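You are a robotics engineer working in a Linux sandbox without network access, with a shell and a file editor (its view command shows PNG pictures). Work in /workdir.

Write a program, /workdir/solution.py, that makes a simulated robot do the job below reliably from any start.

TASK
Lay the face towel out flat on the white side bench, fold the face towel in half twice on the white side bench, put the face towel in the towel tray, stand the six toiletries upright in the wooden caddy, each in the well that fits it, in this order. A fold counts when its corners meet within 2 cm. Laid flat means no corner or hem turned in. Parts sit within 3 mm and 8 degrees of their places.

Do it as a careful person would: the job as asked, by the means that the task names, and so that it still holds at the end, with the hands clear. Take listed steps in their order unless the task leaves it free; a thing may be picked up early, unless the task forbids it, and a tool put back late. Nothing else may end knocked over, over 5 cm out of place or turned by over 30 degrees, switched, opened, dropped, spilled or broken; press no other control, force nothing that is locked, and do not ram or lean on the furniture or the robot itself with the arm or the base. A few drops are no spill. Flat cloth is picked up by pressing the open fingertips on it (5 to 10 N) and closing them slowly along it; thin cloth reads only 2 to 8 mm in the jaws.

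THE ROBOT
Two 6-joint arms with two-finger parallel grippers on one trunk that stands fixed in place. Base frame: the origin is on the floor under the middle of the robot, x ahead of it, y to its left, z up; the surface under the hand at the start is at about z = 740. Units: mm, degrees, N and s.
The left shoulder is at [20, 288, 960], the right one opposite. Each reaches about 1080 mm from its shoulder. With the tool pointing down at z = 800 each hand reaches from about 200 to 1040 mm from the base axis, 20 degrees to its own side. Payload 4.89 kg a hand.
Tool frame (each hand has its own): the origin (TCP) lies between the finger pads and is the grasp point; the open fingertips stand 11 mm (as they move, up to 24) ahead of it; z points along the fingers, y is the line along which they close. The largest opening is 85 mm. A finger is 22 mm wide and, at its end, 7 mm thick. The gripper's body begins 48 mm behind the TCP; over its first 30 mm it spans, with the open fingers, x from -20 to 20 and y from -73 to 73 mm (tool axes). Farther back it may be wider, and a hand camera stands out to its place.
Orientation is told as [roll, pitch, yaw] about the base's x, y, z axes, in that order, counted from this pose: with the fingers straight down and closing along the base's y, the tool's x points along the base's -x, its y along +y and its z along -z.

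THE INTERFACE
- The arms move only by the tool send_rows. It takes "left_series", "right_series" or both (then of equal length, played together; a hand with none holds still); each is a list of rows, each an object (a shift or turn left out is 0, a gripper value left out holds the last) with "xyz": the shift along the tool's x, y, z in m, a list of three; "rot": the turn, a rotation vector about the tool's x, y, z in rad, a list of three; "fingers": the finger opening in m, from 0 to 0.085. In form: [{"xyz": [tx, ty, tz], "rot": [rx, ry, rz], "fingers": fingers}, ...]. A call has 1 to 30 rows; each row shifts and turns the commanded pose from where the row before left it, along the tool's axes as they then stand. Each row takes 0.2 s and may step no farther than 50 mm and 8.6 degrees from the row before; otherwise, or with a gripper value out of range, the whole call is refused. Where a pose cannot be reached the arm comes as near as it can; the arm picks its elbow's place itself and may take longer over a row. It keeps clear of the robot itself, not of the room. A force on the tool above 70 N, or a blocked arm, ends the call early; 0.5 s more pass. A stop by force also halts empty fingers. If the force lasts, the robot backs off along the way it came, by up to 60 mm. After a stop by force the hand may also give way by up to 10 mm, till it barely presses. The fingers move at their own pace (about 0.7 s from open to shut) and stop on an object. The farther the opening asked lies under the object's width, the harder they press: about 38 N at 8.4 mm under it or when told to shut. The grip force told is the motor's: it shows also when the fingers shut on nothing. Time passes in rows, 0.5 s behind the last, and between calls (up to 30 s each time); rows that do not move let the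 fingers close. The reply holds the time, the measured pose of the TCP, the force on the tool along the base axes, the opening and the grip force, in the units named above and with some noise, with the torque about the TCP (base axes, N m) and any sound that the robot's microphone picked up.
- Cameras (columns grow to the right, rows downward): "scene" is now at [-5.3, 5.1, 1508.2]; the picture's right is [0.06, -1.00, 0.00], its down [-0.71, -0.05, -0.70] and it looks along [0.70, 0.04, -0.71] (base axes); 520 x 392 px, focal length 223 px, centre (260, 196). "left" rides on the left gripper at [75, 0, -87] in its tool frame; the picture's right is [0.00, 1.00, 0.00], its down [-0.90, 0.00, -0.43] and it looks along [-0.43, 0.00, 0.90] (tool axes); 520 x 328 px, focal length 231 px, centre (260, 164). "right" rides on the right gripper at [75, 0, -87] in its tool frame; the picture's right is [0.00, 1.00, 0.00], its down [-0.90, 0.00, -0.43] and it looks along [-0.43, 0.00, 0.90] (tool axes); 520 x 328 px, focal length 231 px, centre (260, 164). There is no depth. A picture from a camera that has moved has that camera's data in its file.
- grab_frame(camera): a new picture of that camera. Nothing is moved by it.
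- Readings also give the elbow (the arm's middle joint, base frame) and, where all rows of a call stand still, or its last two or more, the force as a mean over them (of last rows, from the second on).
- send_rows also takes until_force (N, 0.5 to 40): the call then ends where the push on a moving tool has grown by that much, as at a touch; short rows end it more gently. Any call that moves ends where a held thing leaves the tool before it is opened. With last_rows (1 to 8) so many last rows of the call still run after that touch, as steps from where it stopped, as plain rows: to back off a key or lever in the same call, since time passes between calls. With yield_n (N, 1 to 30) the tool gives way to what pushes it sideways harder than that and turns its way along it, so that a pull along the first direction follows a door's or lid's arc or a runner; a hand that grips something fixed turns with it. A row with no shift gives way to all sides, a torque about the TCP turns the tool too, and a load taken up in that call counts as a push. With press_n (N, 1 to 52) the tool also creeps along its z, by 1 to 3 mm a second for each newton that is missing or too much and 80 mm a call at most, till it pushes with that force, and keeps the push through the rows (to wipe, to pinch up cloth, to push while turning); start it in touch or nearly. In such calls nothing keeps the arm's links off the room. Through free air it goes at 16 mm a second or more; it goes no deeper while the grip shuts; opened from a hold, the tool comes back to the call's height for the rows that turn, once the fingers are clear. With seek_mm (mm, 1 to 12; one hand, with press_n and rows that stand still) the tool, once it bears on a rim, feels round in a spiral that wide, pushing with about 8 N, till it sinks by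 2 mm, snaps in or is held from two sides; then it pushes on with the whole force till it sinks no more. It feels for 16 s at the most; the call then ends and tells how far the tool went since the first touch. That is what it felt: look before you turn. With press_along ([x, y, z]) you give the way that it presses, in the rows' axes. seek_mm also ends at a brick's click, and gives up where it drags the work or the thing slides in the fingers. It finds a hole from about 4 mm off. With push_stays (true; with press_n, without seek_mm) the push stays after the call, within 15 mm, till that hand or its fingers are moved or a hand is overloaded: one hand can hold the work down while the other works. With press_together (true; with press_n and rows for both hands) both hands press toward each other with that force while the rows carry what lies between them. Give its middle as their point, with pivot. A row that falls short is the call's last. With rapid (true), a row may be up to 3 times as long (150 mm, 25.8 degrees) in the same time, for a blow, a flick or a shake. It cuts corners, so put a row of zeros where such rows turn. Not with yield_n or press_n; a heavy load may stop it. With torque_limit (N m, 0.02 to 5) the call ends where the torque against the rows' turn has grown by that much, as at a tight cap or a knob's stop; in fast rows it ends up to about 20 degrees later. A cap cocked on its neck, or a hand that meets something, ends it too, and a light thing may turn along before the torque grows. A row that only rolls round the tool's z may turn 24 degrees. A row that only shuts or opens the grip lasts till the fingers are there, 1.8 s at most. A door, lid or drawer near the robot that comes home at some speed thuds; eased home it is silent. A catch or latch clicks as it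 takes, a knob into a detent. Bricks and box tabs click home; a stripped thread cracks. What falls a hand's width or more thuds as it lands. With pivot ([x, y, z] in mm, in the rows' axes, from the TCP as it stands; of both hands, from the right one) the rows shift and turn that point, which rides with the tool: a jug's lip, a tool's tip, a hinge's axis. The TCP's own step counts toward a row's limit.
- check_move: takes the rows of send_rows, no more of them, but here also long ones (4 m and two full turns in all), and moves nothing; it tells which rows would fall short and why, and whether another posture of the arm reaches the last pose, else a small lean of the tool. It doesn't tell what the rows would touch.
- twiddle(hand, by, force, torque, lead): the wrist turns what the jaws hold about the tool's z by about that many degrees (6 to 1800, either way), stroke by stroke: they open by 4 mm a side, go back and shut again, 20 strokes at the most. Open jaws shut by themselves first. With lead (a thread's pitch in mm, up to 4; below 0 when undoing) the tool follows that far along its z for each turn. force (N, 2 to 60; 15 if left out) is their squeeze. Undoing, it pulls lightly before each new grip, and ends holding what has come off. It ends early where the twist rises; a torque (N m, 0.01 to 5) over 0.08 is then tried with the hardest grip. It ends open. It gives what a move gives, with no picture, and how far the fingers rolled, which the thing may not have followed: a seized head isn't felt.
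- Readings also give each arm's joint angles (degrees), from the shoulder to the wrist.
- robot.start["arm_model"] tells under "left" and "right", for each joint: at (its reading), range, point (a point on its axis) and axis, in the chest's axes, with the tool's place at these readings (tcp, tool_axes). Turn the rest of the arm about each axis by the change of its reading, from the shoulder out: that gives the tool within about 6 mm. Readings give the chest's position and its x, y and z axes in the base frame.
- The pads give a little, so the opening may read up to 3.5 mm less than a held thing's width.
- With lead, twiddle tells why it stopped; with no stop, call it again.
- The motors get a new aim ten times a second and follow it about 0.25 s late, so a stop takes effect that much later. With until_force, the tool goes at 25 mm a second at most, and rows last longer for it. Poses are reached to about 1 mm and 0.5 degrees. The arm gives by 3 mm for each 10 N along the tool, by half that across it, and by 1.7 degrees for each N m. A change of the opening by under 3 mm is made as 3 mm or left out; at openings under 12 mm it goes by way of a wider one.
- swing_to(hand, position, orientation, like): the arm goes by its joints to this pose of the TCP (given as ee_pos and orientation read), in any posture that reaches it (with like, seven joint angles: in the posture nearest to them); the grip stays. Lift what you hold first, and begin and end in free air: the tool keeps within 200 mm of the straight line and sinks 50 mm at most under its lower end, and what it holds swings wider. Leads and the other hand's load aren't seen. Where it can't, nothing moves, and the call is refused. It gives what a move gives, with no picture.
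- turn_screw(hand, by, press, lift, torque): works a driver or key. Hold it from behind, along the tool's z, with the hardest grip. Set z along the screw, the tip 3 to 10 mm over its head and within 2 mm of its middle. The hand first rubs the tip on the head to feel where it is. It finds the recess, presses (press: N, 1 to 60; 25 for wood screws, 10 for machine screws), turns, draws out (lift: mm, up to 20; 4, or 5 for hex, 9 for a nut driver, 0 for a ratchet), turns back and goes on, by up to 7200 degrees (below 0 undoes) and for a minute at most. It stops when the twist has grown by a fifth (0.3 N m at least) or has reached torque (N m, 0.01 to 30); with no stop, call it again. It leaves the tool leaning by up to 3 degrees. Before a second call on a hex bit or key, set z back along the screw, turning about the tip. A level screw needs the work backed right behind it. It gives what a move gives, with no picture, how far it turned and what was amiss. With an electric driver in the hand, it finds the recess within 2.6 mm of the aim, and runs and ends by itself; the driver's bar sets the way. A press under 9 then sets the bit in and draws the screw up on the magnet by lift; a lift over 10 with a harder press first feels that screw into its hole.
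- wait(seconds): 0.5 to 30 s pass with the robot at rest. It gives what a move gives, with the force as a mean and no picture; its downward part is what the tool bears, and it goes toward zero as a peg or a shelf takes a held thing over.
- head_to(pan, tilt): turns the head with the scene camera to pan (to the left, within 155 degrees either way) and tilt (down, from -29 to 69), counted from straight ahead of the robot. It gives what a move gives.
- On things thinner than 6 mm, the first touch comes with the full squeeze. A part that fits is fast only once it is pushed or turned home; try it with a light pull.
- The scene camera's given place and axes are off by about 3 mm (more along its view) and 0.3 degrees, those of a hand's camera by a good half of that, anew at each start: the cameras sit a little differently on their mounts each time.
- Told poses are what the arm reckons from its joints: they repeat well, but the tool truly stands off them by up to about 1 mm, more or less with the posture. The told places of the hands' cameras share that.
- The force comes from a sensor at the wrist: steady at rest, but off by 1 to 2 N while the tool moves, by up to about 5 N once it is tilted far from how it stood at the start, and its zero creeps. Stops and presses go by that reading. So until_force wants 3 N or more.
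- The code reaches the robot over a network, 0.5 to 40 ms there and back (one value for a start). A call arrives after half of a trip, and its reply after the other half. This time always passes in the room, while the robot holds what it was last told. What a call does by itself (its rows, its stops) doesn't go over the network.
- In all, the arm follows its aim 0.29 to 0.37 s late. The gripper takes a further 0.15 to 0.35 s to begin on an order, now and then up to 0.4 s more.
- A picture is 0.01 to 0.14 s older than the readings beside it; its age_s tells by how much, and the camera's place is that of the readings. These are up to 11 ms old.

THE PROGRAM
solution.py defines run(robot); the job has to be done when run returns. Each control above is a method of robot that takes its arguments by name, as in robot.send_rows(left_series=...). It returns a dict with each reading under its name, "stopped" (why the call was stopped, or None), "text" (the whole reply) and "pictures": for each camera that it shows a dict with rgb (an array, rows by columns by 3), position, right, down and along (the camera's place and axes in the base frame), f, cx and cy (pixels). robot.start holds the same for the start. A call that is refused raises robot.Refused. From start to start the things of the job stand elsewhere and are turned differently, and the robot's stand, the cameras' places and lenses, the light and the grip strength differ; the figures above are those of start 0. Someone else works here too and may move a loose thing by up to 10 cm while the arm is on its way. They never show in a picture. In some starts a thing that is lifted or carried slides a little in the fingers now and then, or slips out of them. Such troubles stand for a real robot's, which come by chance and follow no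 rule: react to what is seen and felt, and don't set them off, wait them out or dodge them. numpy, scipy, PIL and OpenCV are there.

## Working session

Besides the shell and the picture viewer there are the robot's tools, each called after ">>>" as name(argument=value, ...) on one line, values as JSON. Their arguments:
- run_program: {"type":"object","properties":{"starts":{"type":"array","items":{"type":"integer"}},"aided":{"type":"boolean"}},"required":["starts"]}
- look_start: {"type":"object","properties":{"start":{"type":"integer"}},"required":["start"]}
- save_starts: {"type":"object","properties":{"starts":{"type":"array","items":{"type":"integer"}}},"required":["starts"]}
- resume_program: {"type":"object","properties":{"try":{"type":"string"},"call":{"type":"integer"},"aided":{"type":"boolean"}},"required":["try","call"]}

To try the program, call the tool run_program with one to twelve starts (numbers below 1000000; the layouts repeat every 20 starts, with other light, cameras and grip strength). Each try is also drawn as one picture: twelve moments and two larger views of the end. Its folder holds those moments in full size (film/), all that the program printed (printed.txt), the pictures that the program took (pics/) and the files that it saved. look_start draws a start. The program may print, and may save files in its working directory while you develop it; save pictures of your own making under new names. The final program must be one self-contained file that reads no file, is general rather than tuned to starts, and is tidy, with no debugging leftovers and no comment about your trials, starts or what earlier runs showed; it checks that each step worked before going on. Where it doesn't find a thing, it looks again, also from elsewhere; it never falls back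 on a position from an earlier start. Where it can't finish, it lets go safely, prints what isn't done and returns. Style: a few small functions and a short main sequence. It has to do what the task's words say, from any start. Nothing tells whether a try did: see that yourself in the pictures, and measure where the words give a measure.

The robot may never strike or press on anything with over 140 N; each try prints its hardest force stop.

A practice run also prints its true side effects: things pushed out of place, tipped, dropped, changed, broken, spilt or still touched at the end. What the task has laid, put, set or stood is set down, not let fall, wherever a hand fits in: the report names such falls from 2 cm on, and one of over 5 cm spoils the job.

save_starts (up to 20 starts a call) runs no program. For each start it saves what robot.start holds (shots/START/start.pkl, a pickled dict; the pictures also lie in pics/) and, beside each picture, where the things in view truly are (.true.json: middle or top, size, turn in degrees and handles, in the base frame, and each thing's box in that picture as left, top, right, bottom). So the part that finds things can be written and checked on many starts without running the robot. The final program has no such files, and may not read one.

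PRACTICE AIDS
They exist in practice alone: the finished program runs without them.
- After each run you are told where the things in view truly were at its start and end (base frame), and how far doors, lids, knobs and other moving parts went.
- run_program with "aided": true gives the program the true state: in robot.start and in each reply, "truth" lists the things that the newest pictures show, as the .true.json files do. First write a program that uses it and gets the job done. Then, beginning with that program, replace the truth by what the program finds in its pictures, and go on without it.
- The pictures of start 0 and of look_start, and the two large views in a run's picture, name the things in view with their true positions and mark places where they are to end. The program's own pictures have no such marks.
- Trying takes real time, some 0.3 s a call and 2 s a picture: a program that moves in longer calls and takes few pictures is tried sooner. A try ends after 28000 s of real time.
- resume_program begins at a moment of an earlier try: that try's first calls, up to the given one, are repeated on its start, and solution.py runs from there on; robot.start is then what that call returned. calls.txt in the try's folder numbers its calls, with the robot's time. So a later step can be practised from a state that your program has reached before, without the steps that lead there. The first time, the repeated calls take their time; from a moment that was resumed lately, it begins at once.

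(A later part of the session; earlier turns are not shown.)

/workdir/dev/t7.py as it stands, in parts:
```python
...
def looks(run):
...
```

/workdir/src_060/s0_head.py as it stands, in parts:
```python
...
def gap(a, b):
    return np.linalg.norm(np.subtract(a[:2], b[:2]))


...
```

>>> run_program(starts=[100,101,102,103,108,109,111,112,114,117,118,119], aided=true)

```text
start 100: the program ran to its end; ended at 614 s after 393 calls; force stops 0; side effects: none; picture: runs/065_start100/film.png
truly, at the start (base frame, mm): face towel middle [755.0, 33.0, 764.0], its own corners [[835.0, 60.0, 752.0], [758.0, 10.0, 743.0], [824.0, 15.0, 755.0], [662.0, 151.0, 743.0]], 22% lying open; towel tray top [813.0, 336.0, 744.0], turned -90.0 degrees; wooden caddy middle [914.0, -158.0, 751.0], turned 141.0 degrees; toner bottle middle [694.0, -362.0, 782.0], turned 114.0 degrees; face oil bottle middle [873.0, -344.0, 777.0], turned 35.0 degrees; mask brush middle [637.0, -190.0, 779.0], turned -2.0 degrees; mask jar middle [715.0, -221.0, 758.0], turned -31.0 degrees; wrapped face soap middle [618.0, -365.0, 759.0], turned 55.0 degrees; balm stick middle [608.0, -255.0, 767.0], turned 39.0 degrees; pink pyjama shorts middle [671.0, -566.0, 781.0], its own corners (two of the hem, then the upper outer ends) [[627.0, -551.0, 745.0], [635.0, -662.0, 746.0], [748.0, -666.0, 745.0], [770.0, -537.0, 747.0]], the middle of its top edge [699.0, -632.0, 745.0], 17% lying open; towel tray middle [813.0, 336.0, 751.0], turned -90.0 degrees; washing basket middle [675.0, -586.0, 780.0], turned -90.0 degrees
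truly, at the end (base frame, mm): face towel middle [817.0, 339.0, 757.0], its own corners [[890.0, 265.0, 747.0], [892.0, 263.0, 767.0], [887.0, 255.0, 760.0], [889.0, 264.0, 755.0]], 27% lying open; white side bench top [798.0, 40.0, 740.0], turned 90.0 degrees; towel tray top [814.0, 337.0, 744.0], turned -90.0 degrees; wooden caddy middle [914.0, -158.0, 751.0], turned 141.0 degrees; toner bottle middle [948.0, -224.0, 791.0], turned -141.0 degrees; face oil bottle middle [896.0, -183.0, 786.0], turned -39.0 degrees; mask brush middle [844.0, -141.0, 788.0], turned -2.0 degrees; mask jar middle [980.0, -175.0, 767.0], turned -47.0 degrees; wrapped face soap middle [926.0, -134.0, 768.0], turned -38.0 degrees; balm stick middle [874.0, -91.0, 776.0], turned 24.0 degrees; pink pyjama shorts middle [671.0, -566.0, 781.0], its own corners (two of the hem, then the upper outer ends) [[627.0, -551.0, 745.0], [635.0, -662.0, 746.0], [748.0, -666.0, 745.0], [770.0, -537.0, 747.0]], the middle of its top edge [699.0, -632.0, 745.0], 17% lying open; washing basket middle [675.0, -586.0, 780.0], turned -90.0 degrees
truly, parts that move: light switch rocker turns from -7 (shut) to 7 (open) degrees: 7 at the start, 7 to 7 on the way, 7 at the end; door lever turns from 0 (shut) to 40 (open) degrees: -0 at the start, -0 to -0 on the way, -0 at the end; brown carton left bottom flap turns from 90 (shut) to 0 (open) degrees: 0 at the start, 0 to 0 on the way, 0 at the end; brown carton front bottom flap turns from 90 (shut) to 0 (open) degrees: 0 at the start, 0 to 0 on the way, 0 at the end; brown carton left wall turns from 90 (shut) to 0 (open) degrees: 2 at the start, 2 to 2 on the way, 2 at the end

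start 101: the program ran to its end; ended at 566 s after 339 calls; force stops 0; side effects: none; picture: runs/065_start101/film.png
truly, at the start (base frame, mm): face towel middle [647.0, -55.0, 763.0], its own corners [[729.0, 26.0, 744.0], [657.0, -91.0, 743.0], [708.0, -101.0, 743.0], [542.0, 57.0, 744.0]], 24% lying open; towel tray top [763.0, 239.0, 744.0], turned -86.0 degrees; wooden caddy middle [826.0, -278.0, 751.0], turned -109.0 degrees; toner bottle middle [567.0, -400.0, 782.0], turned -86.0 degrees; face oil bottle middle [489.0, -520.0, 777.0], turned 83.0 degrees; mask brush middle [531.0, -474.0, 779.0], turned 2.0 degrees; mask jar middle [691.0, -459.0, 758.0], turned -110.0 degrees; wrapped face soap middle [611.0, -318.0, 759.0], turned -40.0 degrees; balm stick middle [578.0, -456.0, 767.0], turned 165.0 degrees; towel tray middle [763.0, 239.0, 751.0], turned -86.0 degrees; pink pyjama shorts middle [571.0, -666.0, 781.0], its own corners (two of the hem, then the upper outer ends) [[527.0, -651.0, 745.0], [535.0, -762.0, 746.0], [648.0, -766.0, 745.0], [671.0, -637.0, 747.0]], the middle of its top edge [600.0, -732.0, 745.0], 17% lying open; washing basket middle [575.0, -686.0, 780.0], turned -90.0 degrees
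truly, at the end (base frame, mm): face towel middle [760.0, 245.0, 757.0], its own corners [[835.0, 177.0, 753.0], [832.0, 165.0, 759.0], [842.0, 175.0, 765.0], [839.0, 174.0, 747.0]], 26% lying open; white side bench top [698.0, -60.0, 740.0], turned 90.0 degrees; towel tray top [763.0, 239.0, 744.0], turned -86.0 degrees; wooden caddy middle [826.0, -278.0, 751.0], turned -109.0 degrees; toner bottle middle [878.0, -224.0, 791.0], turned -131.0 degrees; face oil bottle middle [856.0, -286.0, 786.0], turned 161.0 degrees; mask brush middle [834.0, -350.0, 788.0], turned 17.0 degrees; mask jar middle [821.0, -209.0, 767.0], turned -110.0 degrees; wrapped face soap middle [799.0, -275.0, 768.0], turned 71.0 degrees; balm stick middle [777.0, -338.0, 776.0], turned 165.0 degrees; pink pyjama shorts middle [571.0, -666.0, 781.0], its own corners (two of the hem, then the upper outer ends) [[527.0, -651.0, 745.0], [535.0, -762.0, 746.0], [648.0, -766.0, 745.0], [671.0, -637.0, 747.0]], the middle of its top edge [600.0, -732.0, 745.0], 17% lying open; washing basket middle [575.0, -686.0, 780.0], turned -90.0 degrees
truly, parts that move: door lever turns from 0 (shut) to 40 (open) degrees: -0 at the start, -0 to -0 on the way, -0 at the end; light switch rocker turns from -7 (shut) to 7 (open) degrees: 7 at the start, 7 to 7 on the way, 7 at the end; brown carton left wall turns from 90 (shut) to 0 (open) degrees: 2 at the start, 2 to 2 on the way, 2 at the end; brown carton left bottom flap turns from 90 (shut) to 0 (open) degrees: 0 at the start, 0 to 0 on the way, 0 at the end; brown carton front bottom flap turns from 90 (shut) to 0 (open) degrees: 0 at the start, 0 to 0 on the way, 0 at the end

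start 102: the program ran to its end; ended at 585 s after 362 calls; force stops 0; side effects: none; picture: runs/065_start102/film.png
truly, at the start (base frame, mm): face towel middle [673.0, 178.0, 763.0], its own corners [[779.0, 213.0, 745.0], [672.0, 140.0, 742.0], [728.0, 100.0, 743.0], [589.0, 313.0, 743.0]], 25% lying open; white side bench top [748.0, 140.0, 740.0], turned 90.0 degrees; towel tray top [778.0, 455.0, 744.0], turned -93.0 degrees; wooden caddy middle [822.0, -114.0, 751.0], turned -1.0 degrees; toner bottle middle [638.0, -86.0, 782.0], turned 65.0 degrees; face oil bottle middle [556.0, -306.0, 777.0], turned 68.0 degrees; mask brush middle [609.0, -277.0, 779.0], turned -56.0 degrees; mask jar middle [659.0, -193.0, 758.0], turned -21.0 degrees; wrapped face soap middle [884.0, -232.0, 759.0], turned -162.0 degrees; balm stick middle [538.0, -173.0, 767.0], turned 66.0 degrees; pink pyjama shorts middle [621.0, -466.0, 781.0], its own corners (two of the hem, then the upper outer ends) [[577.0, -451.0, 745.0], [585.0, -562.0, 746.0], [698.0, -566.0, 745.0], [720.0, -437.0, 747.0]], the middle of its top edge [649.0, -532.0, 745.0], 17% lying open; washing basket middle [625.0, -486.0, 780.0], turned -90.0 degrees
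truly, at the end (base frame, mm): face towel middle [776.0, 457.0, 756.0], its own corners [[829.0, 368.0, 747.0], [831.0, 374.0, 767.0], [834.0, 365.0, 758.0], [835.0, 364.0, 753.0]], 26% lying open; white side bench top [748.0, 140.0, 740.0], turned 90.0 degrees; towel tray top [778.0, 456.0, 744.0], turned -93.0 degrees; wooden caddy middle [822.0, -114.0, 751.0], turned -1.0 degrees; toner bottle middle [754.0, -81.0, 791.0], turned 20.0 degrees; face oil bottle middle [820.0, -83.0, 786.0], turned 179.0 degrees; mask brush middle [889.0, -84.0, 788.0], turned -102.0 degrees; mask jar middle [760.0, -140.0, 767.0], turned -21.0 degrees; wrapped face soap middle [827.0, -141.0, 768.0], turned 179.0 degrees; balm stick middle [892.0, -141.0, 776.0], turned 66.0 degrees; pink pyjama shorts middle [621.0, -466.0, 781.0], its own corners (two of the hem, then the upper outer ends) [[577.0, -451.0, 745.0], [585.0, -562.0, 746.0], [698.0, -566.0, 745.0], [720.0, -437.0, 747.0]], the middle of its top edge [649.0, -532.0, 745.0], 17% lying open; washing basket middle [625.0, -486.0, 780.0], turned -90.0 degrees; towel tray middle [778.0, 456.0, 751.0], turned -93.0 degrees
truly, parts that move: light switch rocker turns from -7 (shut) to 7 (open) degrees: 7 at the start, 7 to 7 on the way, 7 at the end; door lever turns from 0 (shut) to 40 (open) degrees: -0 at the start, -0 to -0 on the way, -0 at the end; brown carton left wall turns from 90 (shut) to 0 (open) degrees: 2 at the start, 2 to 2 on the way, 2 at the end; brown carton left bottom flap turns from 90 (shut) to 0 (open) degrees: 0 at the start, 0 to 0 on the way, 0 at the end; brown carton front top flap turns from 90 (shut) to 0 (open) degrees: 0 at the start, 0 to 0 on the way, 0 at the end; brown carton left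 top flap turns from 90 (shut) to 0 (open) degrees: 0 at the start, 0 to 0 on the way, 0 at the end

start 103: the program ran to its end; ended at 703 s after 462 calls; force stops 0; side effects: none; picture: runs/065_start103/film.png
truly, at the start (base frame, mm): face towel middle [696.0, 48.0, 763.0], its own corners [[782.0, 131.0, 745.0], [707.0, 14.0, 744.0], [763.0, 14.0, 758.0], [584.0, 152.0, 743.0]], 24% lying open; towel tray top [715.0, 317.0, 744.0], turned -93.0 degrees; wooden caddy middle [845.0, -333.0, 751.0], turned 69.0 degrees; toner bottle middle [554.0, -411.0, 782.0], turned 21.0 degrees; face oil bottle middle [548.0, -347.0, 777.0], turned -160.0 degrees; mask brush middle [714.0, -237.0, 779.0], turned -75.0 degrees; mask jar middle [673.0, -420.0, 758.0], turned 98.0 degrees; wrapped face soap middle [665.0, -162.0, 759.0], turned 151.0 degrees; balm stick middle [576.0, -176.0, 767.0], turned 95.0 degrees; towel tray middle [715.0, 317.0, 751.0], turned -93.0 degrees; pink pyjama shorts middle [621.0, -566.0, 781.0], its own corners (two of the hem, then the upper outer ends) [[577.0, -551.0, 745.0], [585.0, -662.0, 746.0], [698.0, -666.0, 745.0], [721.0, -537.0, 747.0]], the middle of its top edge [649.0, -632.0, 745.0], 17% lying open; washing basket middle [625.0, -586.0, 780.0], turned -90.0 degrees; light switch rocker middle [985.0, 350.0, 1143.0], turned to 7.0 degrees (shut -7.0, open 7.0)
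truly, at the end (base frame, mm): face towel middle [715.0, 321.0, 756.0], its own corners [[774.0, 231.0, 759.0], [780.0, 236.0, 756.0], [780.0, 242.0, 747.0], [779.0, 239.0, 772.0]], 27% lying open; white side bench top [747.0, 40.0, 740.0], turned 90.0 degrees; towel tray top [715.0, 317.0, 744.0], turned -93.0 degrees; wooden caddy middle [845.0, -333.0, 751.0], turned 69.0 degrees; toner bottle middle [792.0, -386.0, 791.0], turned 82.0 degrees; face oil bottle middle [815.0, -324.0, 786.0], turned -112.0 degrees; mask brush middle [840.0, -259.0, 788.0], turned -45.0 degrees; mask jar middle [847.0, -401.0, 767.0], turned 128.0 degrees; wrapped face soap middle [872.0, -337.0, 768.0], turned -112.0 degrees; pink pyjama shorts middle [621.0, -566.0, 781.0], its own corners (two of the hem, then the upper outer ends) [[577.0, -551.0, 745.0], [585.0, -662.0, 746.0], [698.0, -666.0, 745.0], [721.0, -537.0, 747.0]], the middle of its top edge [649.0, -632.0, 745.0], 17% lying open; washing basket middle [625.0, -586.0, 780.0], turned -90.0 degrees; towel tray middle [715.0, 317.0, 751.0], turned -93.0 degrees
truly, parts that move: light switch rocker turns from -7 (shut) to 7 (open) degrees: 7 at the start, 7 to 7 on the way, 7 at the end; door lever turns from 0 (shut) to 40 (open) degrees: -0 at the start, -0 to -0 on the way, -0 at the end; brown carton left wall turns from 90 (shut) to 0 (open) degrees: 2 at the start, 2 to 2 on the way, 2 at the end; brown carton left bottom flap turns from 90 (shut) to 0 (open) degrees: 0 at the start, 0 to 0 on the way, 0 at the end; brown carton front top flap turns from 90 (shut) to 0 (open) degrees: 0 at the start, 0 to 0 on the way, 0 at the end; brown carton front bottom flap turns from 90 (shut) to 0 (open) degrees: 0 at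 the start, 0 to 0 on the way, 0 at the end

start 108: the program ran to its end; ended at 506 s after 314 calls; force stops 0; side effects: none; picture: runs/065_start108/film.png
truly, at the start (base frame, mm): face towel middle [775.0, 135.0, 766.0], its own corners [[825.0, 199.0, 778.0], [783.0, 115.0, 743.0], [836.0, 153.0, 764.0], [658.0, 213.0, 744.0]], 23% lying open; white side bench top [798.0, 90.0, 740.0], turned 90.0 degrees; towel tray top [718.0, 363.0, 744.0], turned -86.0 degrees; wooden caddy middle [902.0, -191.0, 751.0], turned 33.0 degrees; toner bottle middle [655.0, -235.0, 782.0], turned 24.0 degrees; face oil bottle middle [752.0, -140.0, 777.0], turned 67.0 degrees; mask brush middle [595.0, -255.0, 779.0], turned -64.0 degrees; mask jar middle [658.0, -133.0, 758.0], turned -148.0 degrees; wrapped face soap middle [729.0, -235.0, 759.0], turned -87.0 degrees; balm stick middle [588.0, -201.0, 767.0], turned 93.0 degrees; towel tray middle [718.0, 363.0, 751.0], turned -86.0 degrees; pink pyjama shorts middle [671.0, -516.0, 781.0], its own corners (two of the hem, then the upper outer ends) [[627.0, -501.0, 745.0], [635.0, -612.0, 746.0], [748.0, -616.0, 745.0], [770.0, -487.0, 747.0]], the middle of its top edge [699.0, -582.0, 745.0], 17% lying open; washing basket middle [675.0, -536.0, 780.0], turned -90.0 degrees
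truly, at the end (base frame, mm): face towel middle [721.0, 366.0, 757.0], its own corners [[792.0, 287.0, 758.0], [802.0, 297.0, 763.0], [798.0, 292.0, 747.0], [793.0, 292.0, 753.0]], 27% lying open; white side bench top [798.0, 90.0, 740.0], turned 90.0 degrees; towel tray top [720.0, 364.0, 744.0], turned -85.0 degrees; wooden caddy middle [902.0, -191.0, 751.0], turned 33.0 degrees; toner bottle middle [828.0, -202.0, 791.0], turned 10.0 degrees; face oil bottle middle [883.0, -166.0, 786.0], turned 124.0 degrees; mask brush middle [939.0, -128.0, 788.0], turned -64.0 degrees; mask jar middle [865.0, -247.0, 767.0], turned -147.0 degrees; wrapped face soap middle [921.0, -211.0, 768.0], turned 33.0 degrees; balm stick middle [976.0, -174.0, 776.0], turned 123.0 degrees; pink pyjama shorts middle [671.0, -516.0, 781.0], its own corners (two of the hem, then the upper outer ends) [[627.0, -501.0, 745.0], [635.0, -612.0, 746.0], [748.0, -616.0, 745.0], [770.0, -487.0, 747.0]], the middle of its top edge [699.0, -582.0, 745.0], 17% lying open; washing basket middle [675.0, -536.0, 780.0], turned -90.0 degrees; towel tray middle [720.0, 364.0, 751.0], turned -85.0 degrees
truly, parts that move: door lever turns from 0 (shut) to 40 (open) degrees: -0 at the start, -0 to -0 on the way, -0 at the end; light switch rocker turns from -7 (shut) to 7 (open) degrees: 7 at the start, 7 to 7 on the way, 7 at the end; brown carton left wall turns from 90 (shut) to 0 (open) degrees: 2 at the start, 2 to 2 on the way, 2 at the end; brown carton left top flap turns from 90 (shut) to 0 (open) degrees: 0 at the start, 0 to 0 on the way, 0 at the end

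start 109: the program ran to its end; ended at 512 s after 315 calls; force stops 0; side effects: none; picture: runs/065_start109/film.png
truly, at the start (base frame, mm): face towel middle [692.0, -17.0, 762.0], its own corners [[791.0, 45.0, 746.0], [694.0, -43.0, 743.0], [760.0, -49.0, 743.0], [599.0, 102.0, 743.0]], 24% lying open; white side bench top [747.0, 40.0, 740.0], turned 90.0 degrees; towel tray top [663.0, 314.0, 744.0], turned -90.0 degrees; wooden caddy middle [896.0, -308.0, 751.0], turned 117.0 degrees; toner bottle middle [618.0, -180.0, 782.0], turned -67.0 degrees; face oil bottle middle [652.0, -275.0, 777.0], turned -135.0 degrees; mask brush middle [586.0, -403.0, 779.0], turned 77.0 degrees; mask jar middle [583.0, -313.0, 758.0], turned 26.0 degrees; wrapped face soap middle [726.0, -381.0, 759.0], turned 16.0 degrees; balm stick middle [748.0, -222.0, 767.0], turned -11.0 degrees; pink pyjama shorts middle [621.0, -566.0, 781.0], its own corners (two of the hem, then the upper outer ends) [[577.0, -551.0, 745.0], [585.0, -662.0, 746.0], [698.0, -666.0, 745.0], [720.0, -537.0, 747.0]], the middle of its top edge [649.0, -632.0, 745.0], 17% lying open; washing basket middle [625.0, -586.0, 780.0], turned -90.0 degrees; towel tray middle [663.0, 314.0, 751.0], turned -90.0 degrees
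truly, at the end (base frame, mm): face towel middle [663.0, 317.0, 756.0], its own corners [[725.0, 228.0, 760.0], [732.0, 237.0, 755.0], [729.0, 238.0, 747.0], [737.0, 241.0, 772.0]], 27% lying open; white side bench top [747.0, 40.0, 740.0], turned 90.0 degrees; towel tray top [663.0, 314.0, 744.0], turned -90.0 degrees; wooden caddy middle [896.0, -308.0, 751.0], turned 117.0 degrees; toner bottle middle [899.0, -382.0, 791.0], turned -171.0 degrees; face oil bottle middle [869.0, -324.0, 786.0], turned -153.0 degrees; mask brush middle [839.0, -263.0, 788.0], turned -132.0 degrees; mask jar middle [949.0, -351.0, 767.0], turned 26.0 degrees; wrapped face soap middle [918.0, -290.0, 768.0], turned -63.0 degrees; balm stick middle [887.0, -231.0, 776.0], turned -26.0 degrees; pink pyjama shorts middle [621.0, -566.0, 781.0], its own corners (two of the hem, then the upper outer ends) [[577.0, -551.0, 745.0], [585.0, -662.0, 746.0], [698.0, -666.0, 745.0], [720.0, -537.0, 747.0]], the middle of its top edge [649.0, -632.0, 745.0], 17% lying open; washing basket middle [625.0, -586.0, 780.0], turned -90.0 degrees; towel tray middle [663.0, 314.0, 751.0], turned -90.0 degrees
truly, parts that move: door lever turns from 0 (shut) to 40 (open) degrees: -0 at the start, -0 to -0 on the way, -0 at the end; light switch rocker turns from -7 (shut) to 7 (open) degrees: 7 at the start, 7 to 7 on the way, 7 at the end; brown carton left wall turns from 90 (shut) to 0 (open) degrees: 2 at the start, 2 to 2 on the way, 2 at the end; brown carton left top flap turns from 90 (shut) to 0 (open) degrees: 0 at the start, 0 to 0 on the way, 0 at the end; brown carton left bottom flap turns from 90 (shut) to 0 (open) degrees: 0 at the start, 0 to 0 on the way, 0 at the end; brown carton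 front bottom flap turns from 90 (shut) to 0 (open) degrees: 0 at the start, 0 to 0 on the way, 0 at the end

start 111: the program ran to its end; ended at 520 s after 315 calls; force stops 0; side effects: none; picture: runs/065_start111/film.png
truly, at the start (base frame, mm): face towel middle [734.0, 58.0, 762.0], its own corners [[822.0, 133.0, 745.0], [743.0, 24.0, 744.0], [796.0, 15.0, 752.0], [632.0, 171.0, 743.0]], 24% lying open; white side bench top [748.0, -10.0, 740.0], turned 90.0 degrees; towel tray top [727.0, 327.0, 744.0], turned -80.0 degrees; wooden caddy middle [870.0, -234.0, 751.0], turned -125.0 degrees; toner bottle middle [601.0, -328.0, 782.0], turned -152.0 degrees; face oil bottle middle [555.0, -250.0, 777.0], turned 180.0 degrees; mask brush middle [650.0, -476.0, 779.0], turned -81.0 degrees; mask jar middle [764.0, -440.0, 758.0], turned -153.0 degrees; wrapped face soap middle [713.0, -275.0, 759.0], turned 115.0 degrees; balm stick middle [704.0, -214.0, 767.0], turned 77.0 degrees; towel tray middle [727.0, 327.0, 751.0], turned -80.0 degrees; pink pyjama shorts middle [621.0, -616.0, 781.0], its own corners (two of the hem, then the upper outer ends) [[577.0, -601.0, 745.0], [585.0, -712.0, 746.0], [698.0, -716.0, 745.0], [721.0, -587.0, 747.0]], the middle of its top edge [650.0, -682.0, 745.0], 17% lying open; washing basket middle [625.0, -636.0, 780.0], turned -90.0 degrees
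truly, at the end (base frame, mm): face towel middle [725.0, 329.0, 757.0], its own corners [[812.0, 263.0, 753.0], [804.0, 253.0, 760.0], [809.0, 267.0, 768.0], [803.0, 262.0, 747.0]], 27% lying open; white side bench top [748.0, -10.0, 740.0], turned 90.0 degrees; towel tray top [726.0, 327.0, 744.0], turned -80.0 degrees; wooden caddy middle [870.0, -234.0, 751.0], turned -125.0 degrees; toner bottle middle [935.0, -196.0, 791.0], turned -136.0 degrees; face oil bottle middle [896.0, -250.0, 786.0], turned 145.0 degrees; mask brush middle [857.0, -305.0, 788.0], turned 98.0 degrees; mask jar middle [885.0, -167.0, 767.0], turned -152.0 degrees; wrapped face soap middle [845.0, -223.0, 768.0], turned -126.0 degrees; balm stick middle [807.0, -277.0, 776.0], turned 92.0 degrees; pink pyjama shorts middle [621.0, -616.0, 781.0], its own corners (two of the hem, then the upper outer ends) [[577.0, -601.0, 745.0], [585.0, -712.0, 746.0], [698.0, -716.0, 745.0], [721.0, -587.0, 747.0]], the middle of its top edge [650.0, -682.0, 745.0], 17% lying open; washing basket middle [625.0, -636.0, 780.0], turned -90.0 degrees; towel tray middle [726.0, 327.0, 751.0], turned -80.0 degrees
truly, parts that move: light switch rocker turns from -7 (shut) to 7 (open) degrees: 7 at the start, 7 to 7 on the way, 7 at the end; door lever turns from 0 (shut) to 40 (open) degrees: -0 at the start, -0 to -0 on the way, -0 at the end; brown carton left wall turns from 90 (shut) to 0 (open) degrees: 2 at the start, 2 to 2 on the way, 2 at the end

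start 112: the program ran to its end; ended at 545 s after 353 calls; force stops 0; side effects: none; picture: runs/065_start112/film.png
truly, at the start (base frame, mm): face towel middle [768.0, 145.0, 763.0], its own corners [[858.0, 218.0, 745.0], [775.0, 111.0, 744.0], [831.0, 105.0, 747.0], [665.0, 258.0, 743.0]], 23% lying open; towel tray top [847.0, 381.0, 744.0], turned -87.0 degrees; wooden caddy middle [830.0, -196.0, 751.0], turned -175.0 degrees; toner bottle middle [594.0, -240.0, 782.0], turned -134.0 degrees; face oil bottle middle [736.0, -307.0, 777.0], turned 25.0 degrees; mask brush middle [659.0, -232.0, 779.0], turned -125.0 degrees; mask jar middle [869.0, -315.0, 758.0], turned 54.0 degrees; wrapped face soap middle [647.0, -148.0, 759.0], turned 82.0 degrees; balm stick middle [642.0, -359.0, 767.0], turned 41.0 degrees; pink pyjama shorts middle [671.0, -516.0, 781.0], its own corners (two of the hem, then the upper outer ends) [[627.0, -501.0, 745.0], [635.0, -612.0, 746.0], [748.0, -616.0, 745.0], [770.0, -487.0, 747.0]], the middle of its top edge [699.0, -582.0, 745.0], 17% lying open; washing basket middle [675.0, -536.0, 780.0], turned -90.0 degrees; towel tray middle [847.0, 381.0, 751.0], turned -87.0 degrees
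truly, at the end (base frame, mm): face towel middle [853.0, 382.0, 756.0], its own corners [[927.0, 307.0, 754.0], [928.0, 304.0, 760.0], [929.0, 313.0, 767.0], [927.0, 307.0, 748.0]], 26% lying open; white side bench top [797.0, 90.0, 740.0], turned 90.0 degrees; towel tray top [848.0, 380.0, 744.0], turned -87.0 degrees; wooden caddy middle [830.0, -196.0, 751.0], turned -175.0 degrees; toner bottle middle [901.0, -220.0, 791.0], turned -179.0 degrees; face oil bottle middle [836.0, -226.0, 786.0], turned 5.0 degrees; mask brush middle [768.0, -233.0, 788.0], turned -154.0 degrees; mask jar middle [890.0, -163.0, 767.0], turned 65.0 degrees; wrapped face soap middle [822.0, -169.0, 768.0], turned 5.0 degrees; balm stick middle [756.0, -175.0, 776.0], turned 120.0 degrees; pink pyjama shorts middle [671.0, -516.0, 781.0], its own corners (two of the hem, then the upper outer ends) [[627.0, -501.0, 745.0], [635.0, -612.0, 746.0], [748.0, -616.0, 745.0], [770.0, -487.0, 747.0]], the middle of its top edge [699.0, -582.0, 745.0], 17% lying open; washing basket middle [675.0, -536.0, 780.0], turned -90.0 degrees
truly, parts that move: light switch rocker turns from -7 (shut) to 7 (open) degrees: 7 at the start, 7 to 7 on the way, 7 at the end; door lever turns from 0 (shut) to 40 (open) degrees: -0 at the start, -0 to -0 on the way, -0 at the end; brown carton left wall turns from 90 (shut) to 0 (open) degrees: 2 at the start, 2 to 2 on the way, 2 at the end; brown carton left bottom flap turns from 90 (shut) to 0 (open) degrees: 0 at the start, 0 to 0 on the way, 0 at the end; brown carton front bottom flap turns from 90 (shut) to 0 (open) degrees: 0 at the start, 0 to 0 on the way, 0 at the end

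start 114: the program ran to its end; ended at 534 s after 330 calls; force stops 0; side effects: none; picture: runs/065_start114/film.png
truly, at the start (base frame, mm): face towel middle [817.0, 44.0, 764.0], its own corners [[901.0, 65.0, 746.0], [819.0, 18.0, 743.0], [881.0, 18.0, 759.0], [727.0, 166.0, 743.0]], 22% lying open; white side bench top [797.0, 40.0, 740.0], turned 90.0 degrees; towel tray top [816.0, 366.0, 744.0], turned -89.0 degrees; wooden caddy middle [895.0, -218.0, 751.0], turned -80.0 degrees; toner bottle middle [762.0, -244.0, 782.0], turned -100.0 degrees; face oil bottle middle [771.0, -170.0, 777.0], turned -4.0 degrees; mask brush middle [728.0, -384.0, 779.0], turned -158.0 degrees; mask jar middle [701.0, -299.0, 758.0], turned -179.0 degrees; wrapped face soap middle [619.0, -339.0, 759.0], turned 43.0 degrees; balm stick middle [617.0, -215.0, 767.0], turned 120.0 degrees; pink pyjama shorts middle [671.0, -566.0, 781.0], its own corners (two of the hem, then the upper outer ends) [[627.0, -551.0, 745.0], [635.0, -662.0, 746.0], [748.0, -666.0, 745.0], [770.0, -537.0, 747.0]], the middle of its top edge [699.0, -632.0, 745.0], 17% lying open; washing basket middle [675.0, -586.0, 780.0], turned -90.0 degrees; towel tray middle [816.0, 366.0, 751.0], turned -89.0 degrees
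truly, at the end (base frame, mm): face towel middle [816.0, 365.0, 756.0], its own corners [[879.0, 278.0, 758.0], [887.0, 290.0, 764.0], [882.0, 282.0, 747.0], [880.0, 282.0, 752.0]], 26% lying open; white side bench top [797.0, 40.0, 740.0], turned 90.0 degrees; towel tray top [815.0, 367.0, 744.0], turned -89.0 degrees; wooden caddy middle [895.0, -218.0, 751.0], turned -80.0 degrees; toner bottle middle [913.0, -146.0, 791.0], turned -41.0 degrees; face oil bottle middle [924.0, -211.0, 786.0], turned -80.0 degrees; mask brush middle [937.0, -277.0, 788.0], turned -99.0 degrees; mask jar middle [858.0, -162.0, 767.0], turned -179.0 degrees; wrapped face soap middle [869.0, -229.0, 768.0], turned -80.0 degrees; balm stick middle [881.0, -294.0, 776.0], turned 75.0 degrees; pink pyjama shorts middle [671.0, -566.0, 781.0], its own corners (two of the hem, then the upper outer ends) [[627.0, -551.0, 745.0], [635.0, -662.0, 746.0], [748.0, -666.0, 745.0], [770.0, -537.0, 747.0]], the middle of its top edge [699.0, -632.0, 745.0], 17% lying open; washing basket middle [675.0, -586.0, 780.0], turned -90.0 degrees
truly, parts that move: light switch rocker turns from -7 (shut) to 7 (open) degrees: 7 at the start, 7 to 7 on the way, 7 at the end; door lever turns from 0 (shut) to 40 (open) degrees: -0 at the start, -0 to -0 on the way, -0 at the end

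start 117: the program ran to its end; ended at 555 s after 348 calls; force stops 0; side effects: none; picture: runs/065_start117/film.png
truly, at the start (base frame, mm): face towel middle [743.0, 132.0, 764.0], its own corners [[825.0, 162.0, 745.0], [747.0, 110.0, 743.0], [808.0, 108.0, 769.0], [649.0, 248.0, 744.0]], 22% lying open; white side bench top [797.0, 90.0, 740.0], turned 90.0 degrees; towel tray top [814.0, 394.0, 744.0], turned -64.0 degrees; wooden caddy middle [903.0, -137.0, 751.0], turned -150.0 degrees; toner bottle middle [677.0, -150.0, 782.0], turned -148.0 degrees; face oil bottle middle [659.0, -361.0, 777.0], turned 102.0 degrees; mask brush middle [598.0, -128.0, 779.0], turned 133.0 degrees; mask jar middle [724.0, -230.0, 758.0], turned -33.0 degrees; wrapped face soap middle [610.0, -227.0, 759.0], turned -50.0 degrees; balm stick middle [856.0, -289.0, 767.0], turned 136.0 degrees; pink pyjama shorts middle [671.0, -516.0, 781.0], its own corners (two of the hem, then the upper outer ends) [[627.0, -501.0, 745.0], [635.0, -612.0, 746.0], [748.0, -616.0, 745.0], [770.0, -487.0, 747.0]], the middle of its top edge [699.0, -582.0, 745.0], 17% lying open; washing basket middle [675.0, -536.0, 780.0], turned -90.0 degrees
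truly, at the end (base frame, mm): face towel middle [818.0, 398.0, 756.0], its own corners [[913.0, 357.0, 747.0], [917.0, 362.0, 768.0], [915.0, 352.0, 760.0], [917.0, 357.0, 756.0]], 26% lying open; white side bench top [797.0, 90.0, 740.0], turned 90.0 degrees; towel tray top [817.0, 395.0, 744.0], turned -64.0 degrees; wooden caddy middle [903.0, -137.0, 751.0], turned -150.0 degrees; toner bottle middle [978.0, -131.0, 791.0], turned -178.0 degrees; face oil bottle middle [921.0, -163.0, 786.0], turned -151.0 degrees; mask brush middle [862.0, -197.0, 788.0], turned 118.0 degrees; mask jar middle [944.0, -83.0, 767.0], turned -18.0 degrees; wrapped face soap middle [885.0, -117.0, 768.0], turned 30.0 degrees; balm stick middle [827.0, -150.0, 776.0], turned 137.0 degrees; pink pyjama shorts middle [671.0, -516.0, 781.0], its own corners (two of the hem, then the upper outer ends) [[627.0, -501.0, 745.0], [635.0, -612.0, 746.0], [748.0, -616.0, 745.0], [770.0, -487.0, 747.0]], the middle of its top edge [699.0, -582.0, 745.0], 17% lying open; washing basket middle [675.0, -536.0, 780.0], turned -90.0 degrees; towel tray middle [817.0, 395.0, 751.0], turned -64.0 degrees
truly, parts that move: light switch rocker turns from -7 (shut) to 7 (open) degrees: 7 at the start, 7 to 7 on the way, 7 at the end; door lever turns from 0 (shut) to 40 (open) degrees: -0 at the start, -0 to -0 on the way, -0 at the end; brown carton left wall turns from 90 (shut) to 0 (open) degrees: 2 at the start, 2 to 2 on the way, 2 at the end; brown carton left bottom flap turns from 90 (shut) to 0 (open) degrees: 0 at the start, 0 to 0 on the way, 0 at the end; brown carton front bottom flap turns from 90 (shut) to 0 (open) degrees: 0 at the start, 0 to 0 on the way, 0 at the end

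start 118: the program ran to its end; ended at 499 s after 318 calls; force stops 0; side effects: none; picture: runs/065_start118/film.png
truly, at the start (base frame, mm): face towel middle [734.0, 118.0, 763.0], its own corners [[817.0, 192.0, 747.0], [747.0, 86.0, 743.0], [802.0, 85.0, 753.0], [619.0, 215.0, 743.0]], 24% lying open; white side bench top [748.0, 40.0, 740.0], turned 90.0 degrees; towel tray top [741.0, 335.0, 744.0], turned -107.0 degrees; wooden caddy middle [853.0, -195.0, 751.0], turned -89.0 degrees; toner bottle middle [576.0, -263.0, 782.0], turned -118.0 degrees; face oil bottle middle [857.0, -362.0, 777.0], turned 58.0 degrees; mask brush middle [594.0, -417.0, 779.0], turned -173.0 degrees; mask jar middle [723.0, -282.0, 758.0], turned -77.0 degrees; wrapped face soap middle [557.0, -186.0, 759.0], turned 59.0 degrees; balm stick middle [663.0, -403.0, 767.0], turned -156.0 degrees; pink pyjama shorts middle [621.0, -566.0, 781.0], its own corners (two of the hem, then the upper outer ends) [[577.0, -551.0, 745.0], [585.0, -662.0, 746.0], [698.0, -666.0, 745.0], [720.0, -537.0, 747.0]], the middle of its top edge [649.0, -632.0, 745.0], 17% lying open; washing basket middle [625.0, -586.0, 780.0], turned -90.0 degrees; towel tray middle [741.0, 335.0, 751.0], turned -107.0 degrees
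truly, at the end (base frame, mm): face towel middle [745.0, 334.0, 757.0], its own corners [[786.0, 235.0, 758.0], [797.0, 243.0, 766.0], [788.0, 237.0, 747.0], [783.0, 239.0, 752.0]], 27% lying open; white side bench top [748.0, 40.0, 740.0], turned 90.0 degrees; towel tray top [743.0, 335.0, 744.0], turned -106.0 degrees; wooden caddy middle [853.0, -195.0, 751.0], turned -89.0 degrees; toner bottle middle [883.0, -127.0, 791.0], turned -73.0 degrees; face oil bottle middle [884.0, -193.0, 786.0], turned 91.0 degrees; mask brush middle [886.0, -261.0, 788.0], turned -143.0 degrees; mask jar middle [826.0, -134.0, 767.0], turned -76.0 degrees; wrapped face soap middle [826.0, -202.0, 768.0], turned -89.0 degrees; balm stick middle [828.0, -267.0, 776.0], turned -81.0 degrees; pink pyjama shorts middle [621.0, -566.0, 781.0], its own corners (two of the hem, then the upper outer ends) [[577.0, -551.0, 745.0], [585.0, -662.0, 746.0], [698.0, -666.0, 745.0], [720.0, -537.0, 747.0]], the middle of its top edge [649.0, -632.0, 745.0], 17% lying open; washing basket middle [625.0, -586.0, 780.0], turned -90.0 degrees; towel tray middle [743.0, 335.0, 751.0], turned -106.0 degrees
truly, parts that move: light switch rocker turns from -7 (shut) to 7 (open) degrees: 7 at the start, 7 to 7 on the way, 7 at the end; door lever turns from 0 (shut) to 40 (open) degrees: -0 at the start, -0 to -0 on the way, -0 at the end; brown carton left bottom flap turns from 90 (shut) to 0 (open) degrees: 0 at the start, 0 to 0 on the way, 0 at the end; brown carton front bottom flap turns from 90 (shut) to 0 (open) degrees: 0 at the start, 0 to 0 on the way, 0 at the end; brown carton left wall turns from 90 (shut) to 0 (open) degrees: 2 at the start, 2 to 2 on the way, 2 at the end

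start 119: the program ran to its end; ended at 827 s after 504 calls; force stops 0; side effects: none; picture: runs/065_start119/film.png
truly, at the start (base frame, mm): face towel middle [765.0, 71.0, 765.0], its own corners [[869.0, 120.0, 744.0], [766.0, 39.0, 743.0], [812.0, 10.0, 749.0], [678.0, 178.0, 770.0]], 23% lying open; white side bench top [747.0, 40.0, 740.0], turned 90.0 degrees; towel tray top [777.0, 300.0, 744.0], turned -85.0 degrees; wooden caddy middle [828.0, -260.0, 751.0], turned -90.0 degrees; toner bottle middle [782.0, -404.0, 782.0], turned 18.0 degrees; face oil bottle middle [663.0, -301.0, 777.0], turned -178.0 degrees; mask brush middle [933.0, -290.0, 779.0], turned -51.0 degrees; mask jar middle [571.0, -351.0, 758.0], turned -107.0 degrees; wrapped face soap middle [714.0, -168.0, 759.0], turned -97.0 degrees; balm stick middle [564.0, -221.0, 767.0], turned -25.0 degrees; pink pyjama shorts middle [621.0, -566.0, 781.0], its own corners (two of the hem, then the upper outer ends) [[577.0, -551.0, 745.0], [585.0, -662.0, 746.0], [698.0, -666.0, 745.0], [721.0, -537.0, 747.0]], the middle of its top edge [649.0, -632.0, 745.0], 17% lying open; washing basket middle [625.0, -586.0, 780.0], turned -90.0 degrees; towel tray middle [777.0, 300.0, 751.0], turned -85.0 degrees
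truly, at the end (base frame, mm): face towel middle [782.0, 302.0, 756.0], its own corners [[867.0, 241.0, 768.0], [866.0, 235.0, 747.0], [863.0, 236.0, 753.0], [867.0, 233.0, 761.0]], 26% lying open; white side bench top [747.0, 40.0, 740.0], turned 90.0 degrees; towel tray top [778.0, 302.0, 744.0], turned -85.0 degrees; wooden caddy middle [828.0, -260.0, 751.0], turned -90.0 degrees; toner bottle middle [859.0, -192.0, 791.0], turned 63.0 degrees; face oil bottle middle [859.0, -258.0, 786.0], turned 180.0 degrees; mask brush middle [859.0, -326.0, 788.0], turned -171.0 degrees; mask jar middle [801.0, -199.0, 767.0], turned -106.0 degrees; wrapped face soap middle [801.0, -266.0, 768.0], turned -90.0 degrees; balm stick middle [801.0, -332.0, 776.0], turned 20.0 degrees; pink pyjama shorts middle [621.0, -566.0, 781.0], its own corners (two of the hem, then the upper outer ends) [[577.0, -551.0, 745.0], [585.0, -662.0, 746.0], [698.0, -666.0, 745.0], [721.0, -537.0, 747.0]], the middle of its top edge [649.0, -632.0, 745.0], 17% lying open; washing basket middle [625.0, -586.0, 780.0], turned -90.0 degrees; towel tray middle [778.0, 302.0, 751.0], turned -85.0 degrees
truly, parts that move: light switch rocker turns from -7 (shut) to 7 (open) degrees: 7 at the start, 7 to 7 on the way, 7 at the end; door lever turns from 0 (shut) to 40 (open) degrees: -0 at the start, -0 to -0 on the way, -0 at the end; brown carton left wall turns from 90 (shut) to 0 (open) degrees: 2 at the start, 2 to 2 on the way, 2 at the end
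```

```bash
cd /workdir/dev; python3 t7.py 0 '065_*' | cut -c1-130 | grep -v ' home \|round stack'; cat ../runs/065_*/printed.txt | head
```

```text
100 0.69 0.86 1.0fla 0.52str 0.27sta 0.26sta 0.26sto 0.27sto
   front strip [323,155,323,159] 4.9 w 4.3,6.9 L[3,0] R[4,9]
   _left stack [160,162,167,165] 4.9 w 7.3 [[-1,1],[0,9],[-5,2]] spread 9
   _tray stowed [167,160,159,162] 5.5 w 11.2 [[-2,-1],[-4,-10],[1,-2]] spread 11
101 0.76 0.85 1.0fla 0.52str 0.27sta 0.26sta 0.26sto 0.26sto
   front strip [323,159,317,158] 3.7 w 4.4,6.7 L[4,-4] R[1,8]
   _left stack [158,159,170,161] 7.1 w 12.4 [[4,-4],[8,9],[5,-2]] spread 14
   _tray stowed [163,161,162,165] 9.4 w 10.7 [[-4,3],[-7,-9],[3,1]] spread 14
102 0.85 0.97 1.0fla 0.51str 0.25sta 0.26sta 0.26sto 0.26sto
   front strip [319,156,319,157] 3.6 w 4.4,4.4 L[-11,3] R[-9,8]
   _left stack [161,157,160,157] 3.4 w 10.5 [[-12,3],[-8,1],[-4,-3]] spread 12
   _tray stowed [162,154,156,161] 2.8 w 10.7 [[7,-4],[5,-3],[2,6]] spread 11
103 0.92 1.0fla 0.52str 0.26sta 0.26sta 0.26sto 0.27sto
   front strip [323,154,323,157] 3.0 w 4.4,4.8 L[-1,2] R[2,9]
   _left stack [161,162,166,163] 4.6 w 11.2 [[-4,3],[3,8],[-2,0]] spread 9
   _tray stowed [167,159,158,164] 5.0 w 11.2 [[1,-6],[-4,-11],[0,-3]] spread 12
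108 0.7 1.0fla 0.51str 0.26sta 0.27sta 0.26sto 0.27sto
   front strip [322,158,320,160] 5.7 w 6.4,4.8 L[4,1] R[7,7]
   _left stack [162,163,166,164] 7.0 w 8.8 [[3,1],[6,6],[-3,-4]] spread 13
   _tray stowed [163,158,161,163] 8.0 w 9.2 [[-5,0],[-7,-5],[4,5]] spread 15
109 0.92 0.98fla 0.51str 0.27sta 0.27sta 0.27sto 0.27sto
   front strip [322,153,319,158] 5.7 w 4.3,3.2 L[-4,1] R[3,10]
   _left stack [161,156,167,167] 5.5 w 12.0 [[-7,2],[1,9],[-10,-2]] spread 16
   _tray stowed [167,161,161,164] 8.8 w 11.6 [[4,-1],[-4,-10],[8,2]] spread 17
111 0.95 1.0fla 0.51str 0.26sta 0.26sta 0.27sto 0.27sto
   front strip [322,157,319,154] 3.1 w 4.0,4.5 L[-9,0] R[3,4]
   _left stack [157,161,170,163] 7.5 w 8.5 [[-13,0],[-3,9],[-2,-2]] spread 13
   _tray stowed [167,162,161,159] 9.4 w 10.5 [[9,-1],[-1,-10],[6,3]] spread 15
112 0.79 1.0fla 0.51str 0.26sta 0.26sta 0.26sto 0.26sto
   front strip [322,158,315,154] 3.4 w 3.5,3.5 L[-1,-2] R[-3,9]
   _left stack [160,156,161,166] 2.9 w 12.2 [[0,-2],[0,2],[3,-2]] spread 5
   _tray stowed [160,158,160,162] 3.7 w 11.2 [[0,1],[1,-3],[2,6]] spread 9
114 0.22 0.53 0.99fla 0.53str 0.27sta 0.27sta 0.26sto 0.26sto
   front strip [323,156,321,158] 4.1 w 3.0,3.0 L[0,0] R[5,6]
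   _left stack [159,163,166,161] 5.5 w 8.4 [[-1,0],[1,6],[-4,-2]] spread 9
   _tray stowed [165,157,155,165] 9.1 w 7.6 [[-3,-1],[-4,-4],[5,8]] spread 15
117 0.72 0.88 1.0fla 0.52str 0.27sta 0.26sta 0.26sto 0.26sto
   front strip [321,155,321,157] 2.9 w 4.3,3.3 L[-2,-2] R[4,5]
   _left stack [162,162,165,162] 5.8 w 11.9 [[-5,-2],[1,5],[-6,-5]] spread 12
   _tray stowed [163,159,160,163] 5.1 w 11.6 [[3,-2],[-1,-6],[5,3]] spread 11
118 0.69 1.0fla 0.52str 0.27sta 0.26sta 0.26sto 0.27sto
   front strip [323,158,322,159] 7.6 w 7.3,6.5 L[3,-2] R[4,7]
   _left stack [164,164,163,162] 4.3 w 11.7 [[2,-1],[-1,2],[-7,-5]] spread 10
   _tray stowed [163,157,160,168] 8.9 w 9.1 [[-5,1],[-2,-2],[7,8]] spread 14
119 0.84 1.0fla 0.53str 0.3 0.4 0.61 0.65 0.75 0.99fla 0.52str 0.26sta 0.26sta 0.27sto 0.26sto
   front strip [324,159,318,159] 4.6 w 6.9,5.6 L[6,-3] R[4,7]
   _left None [176,162,179,161] 5.9 w 7.1 [[7,38],[5,-3],[2,34]] spread 41
   front strip [324,160,317,154] 4.1 w 3.6,6.0 L[3,-3] R[-2,8]
   _left stack [159,158,159,165] 3.2 w 12.0 [[4,-4],[0,-1],[3,-5]] spread 6
   _tray stowed [160,159,158,165] 4.3 w 10.8 [[-3,1],[1,-2],[2,6]] spread 8
```

```bash
cd /workdir; for r in runs/065_*; do echo "$r $(grep -c gripped $r/log.txt) grips; lowered $(grep -c lowered $r/log.txt); aside $(grep -c ' aside' $r/log.txt); slides $(grep hover $r/log.txt | awk '{for(i=1;i<=NF;i++) if($i ~ /^\[/){split($i,a,","); z=a[3]+0; if(z<-1.5) printf "%s ", z}}'); stops $(grep 'move stopped' $r/log.txt | wc -l); towel done $(grep 'stage stowed home' $r/log.txt | cut -d' ' -f1); $(grep 'inwell' $r/log.txt | wc -l) inwell"; done
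```

```text
runs/065_start100 9 grips; lowered 6; aside 0; slides ; stops 10; towel done 356/1208; 6 inwell
runs/065_start101 6 grips; lowered 6; aside 0; slides ; stops 5; towel done 367/1218; 6 inwell
runs/065_start102 7 grips; lowered 7; aside 0; slides ; stops 7; towel done 365/1239; 8 inwell
runs/065_start103 14 grips; lowered 13; aside 0; slides -16.5 ; stops 12; towel done 308/1056; 21 inwell
runs/065_start108 6 grips; lowered 6; aside 0; slides ; stops 5; towel done 306/1065; 6 inwell
runs/065_start109 6 grips; lowered 6; aside 0; slides ; stops 5; towel done 324/1036; 6 inwell
runs/065_start111 6 grips; lowered 6; aside 0; slides ; stops 7; towel done 321/1083; 6 inwell
runs/065_start112 9 grips; lowered 6; aside 0; slides ; stops 7; towel done 306/1044; 6 inwell
runs/065_start114 6 grips; lowered 6; aside 0; slides -2.3 ; stops 7; towel done 344/1248; 6 inwell
runs/065_start117 6 grips; lowered 6; aside 0; slides ; stops 6; towel done 361/1259; 6 inwell
runs/065_start118 6 grips; lowered 6; aside 0; slides ; stops 7; towel done 319/1080; 6 inwell
runs/065_start119 8 grips; lowered 6; aside 1; slides -2.7 ; stops 9; towel done 598/2116; 6 inwell
```

```bash
cd /workdir; awk '/stage strip/{f=1} f' runs/065_start119/log.txt | head -28 | cut -c1-200; for r in runs/065_*; do awk '/stage strip/{f=1} f' $r/log.txt | grep -m3 -E 'pinched|before|edge' | tail -2 | cut -d' ' -f2- | tr '\n' ' '; awk '/stage strip/{f=1} f' $r/log.txt | grep -m1 before | cut -d' ' -f3-; done
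```

```text
188/678 stage strip fold_toward_front True
191/680 move None r[500,-470,1050,0.00,0.00,0.00] r[-0.60,-0.60,-0.20]
191/680 travel 90.3 2
193/683 move None l[608,-46.4,829,5.2,0.00,0.48] l[-0.09,0.01,0.17]
194/685 look 34 left
194/685 edge 9 1.5
195/688 move None l[608,-44.9,774,5.2,0.00,0.48] l[0.23,0.01,0.27]
200/707 pinched left 7.1 [609,-30.4,766,19.4,-0.30,0.50] [-1.3,-0.40,6.1] None
204/727 move None l[606,220,802,-45.0,0.00,0.48] l[-1.2,0.86,-1.1]
205/732 look 35 left
205/732 edge 9 4.5
206/740 move None l[606,245,786,-45.0,0.00,0.48] l[0.03,-0.33,-0.20]
206/741 look 36 scene
206/741 before ([[536,254,749],[539,259,778],[540,212,800],[531,257,743]],0.27,800) l[606,228,769] [6.9]
209/761 move None l[605,298,786,-45.0,0.00,0.48] l[-0.13,0.08,-0.10]
211/766 move None l[605,304,903,-20.0,0.00,0.48] l[-0.87,-0.44,-0.16]
213/769 move None l[651,101,1090,0.00,10.0,0.00] r[651,-219,1090,0.00,10.0,0.00] l[0.18,-0.96,-0.80] r[-0.32,-0.16,-0.20]
214/771 look 37 left
214/771 towel True ([[535,255,749],[537,296,744],[532,292,753],[530,258,743]],0.3,776)
215/773 move None l[649,210,1090,0.00,10.0,0.00] r[649,-110,1090,0.00,10.0,0.00] l[0.22,0.96,0.60] r[-0.18,-0.54,-0.30]
216/775 look 38 left
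216/775 towel True ([[535,255,749],[537,296,744],[532,292,753],[530,258,743]],0.3,776)
216/775 look 39 right
216/775 find mask jar [0.45,[572,-353,740,0.00,0.00,0.00]]
216/775 find face soap [0.72,[714,-171,740,0.00,0.00,82.4]]
216/775 find balm stick [0.47,[565,-222,740,0.00,0.00,0.00]]
216/775 find face oil [0.27,[664,-302,740,0.00,0.00,92.5]]
216/775 find mask brush [0,None]
pinched left 7.3 [651,2.9,766,19.6,-0.30,3.5] [-1.0,-1.8,5.1] None edge 9 4.5 ([[564,287,743],[574,237,796],[566,290,777],[567,287,760]],0.26,801) l[635,264,769] [6.9]
pinched left 12.4 [545,-105,766,19.6,-0.10,-0.40] [0.00,-0.40,5.7] None edge 8 4.0 ([[476,178,749],[489,155,800],[483,143,797],[472,182,743]],0.25,803) l[546,152,769] [9.7]
pinched left 10.5 [585,44.1,766,19.3,-0.10,-0.10] [0.00,-2.0,4.5] None edge 9 3.0 ([[519,333,743],[527,304,798],[513,330,772],[508,336,751]],0.24,802) l[585,302,769] [9.7]
pinched left 11.2 [602,-32.8,766,19.0,0.00,4.4] [-2.2,-1.3,6.2] None edge 9 6.0 ([[516,252,779],[508,252,756],[510,249,743],[517,207,796]],0.26,799) l[583,227,769] [10.0]
pinched left 8.8 [652,4.0,766,19.4,0.00,1.6] [-0.40,-1.8,6.4] None edge 9 4.0 ([[578,293,781],[577,244,796],[570,294,743],[573,295,748]],0.25,803) l[643,264,769] [8.5]
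pinched left 12.0 [599,-54.6,766,19.5,-0.40,4.3] [-1.1,-0.10,7.4] None edge 9 4.5 ([[510,217,784],[504,225,754],[510,224,743],[514,177,791]],0.25,801) l[580,202,769] [12.0]
pinched left 8.5 [587,-52.1,766,19.5,-0.10,1.7] [-2.0,-0.50,6.3] None edge 9 3.5 ([[503,234,750],[517,218,790],[517,204,789],[516,234,743]],0.25,805) l[581,206,769] [7.2]
pinched left 12.2 [651,-11.3,767,19.2,-0.10,1.5] [-1.4,0.70,6.7] None edge 9 4.0 ([[570,272,751],[571,268,779],[577,246,793],[570,274,746]],0.26,800) l[645,247,769] [12.9]
pinched left 8.4 [649,-22.5,766,19.1,-0.30,1.3] [-0.80,-1.5,5.2] None edge 9 7.5 ([[577,264,780],[580,210,793],[574,264,743],[574,264,749]],0.26,796) l[644,235,769] [8.0]
pinched left 11.9 [651,10.4,766,19.5,0.00,3.7] [-0.60,-0.80,5.1] None edge 9 5.5 ([[561,295,743],[565,266,798],[564,295,776],[558,293,758]],0.26,799) l[634,270,769] [10.9]
pinched left 11.7 [601,-22.3,766,19.3,-0.10,3.8] [0.10,-2.5,7.9] None edge 9 2.5 ([[514,261,777],[515,224,797],[514,264,743],[516,262,749]],0.26,802) l[584,238,769] [11.7]
pinched left 7.1 [609,-30.4,766,19.4,-0.30,0.50] [-1.3,-0.40,6.1] None edge 9 4.5 ([[536,254,749],[539,259,778],[540,212,800],[531,257,743]],0.27,800) l[606,228,769] [6.9]
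```

```bash
cd /workdir/dev; cat > w2.py <<'E'
from t7 import *
runs=[r.split('/')[-1] for a in sys.argv[1:] for r in sorted(glob.glob('/workdir/runs/'+a))]
D={}
for run in runs:
    for s in looks(run):
        if not s['t']: continue
        L,stray=s['shape'].split(); L=np.array(eval(L)); m=(L[:2]+L[2:])/2
        o=s['t'][1]
        kind='flat' if o>0.93 else s['stage'] if s['stage']!='None' else None
        if kind=='flat':
            C=np.array(s['t'][0]); print(run[9:],o,s['stage'],L,stray,sorted((C[:,2]-740).tolist()),s['t'][2]-740, np.sort([gap(a,b) for a,b in itertools.combinations(C,2)]).round())
        if kind and s['stage']!='None': D.setdefault(kind,[]).append([*m,abs(L[:2]-L[2:]).max(),float(stray)])
for k,v in D.items(): v=np.array(v); print(k,len(v),v.mean(0),v.std(0),v.min(0),v.max(0))
E
python3 w2.py '039_*' '045_*' '065_*'
```

```text
10 0.99 flat [314 316 317 315] 5.3 [3, 3, 3, 13] 13 [313. 314. 316. 317. 444. 447.]
10 0.99 flat [311 315 317 313] 7.9 [3, 3, 3, 5] 7 [304. 307. 316. 316. 434. 445.]Traceback (most recent call last):
  File "/workdir/dev/w2.py", line 7, in <module>
    L,stray=s['shape'].split(); L=np.array(eval(L)); m=(L[:2]+L[2:])/2
    ^^^^^^^
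ValueError: not enough values to unpack (expected 2, got 0)
```

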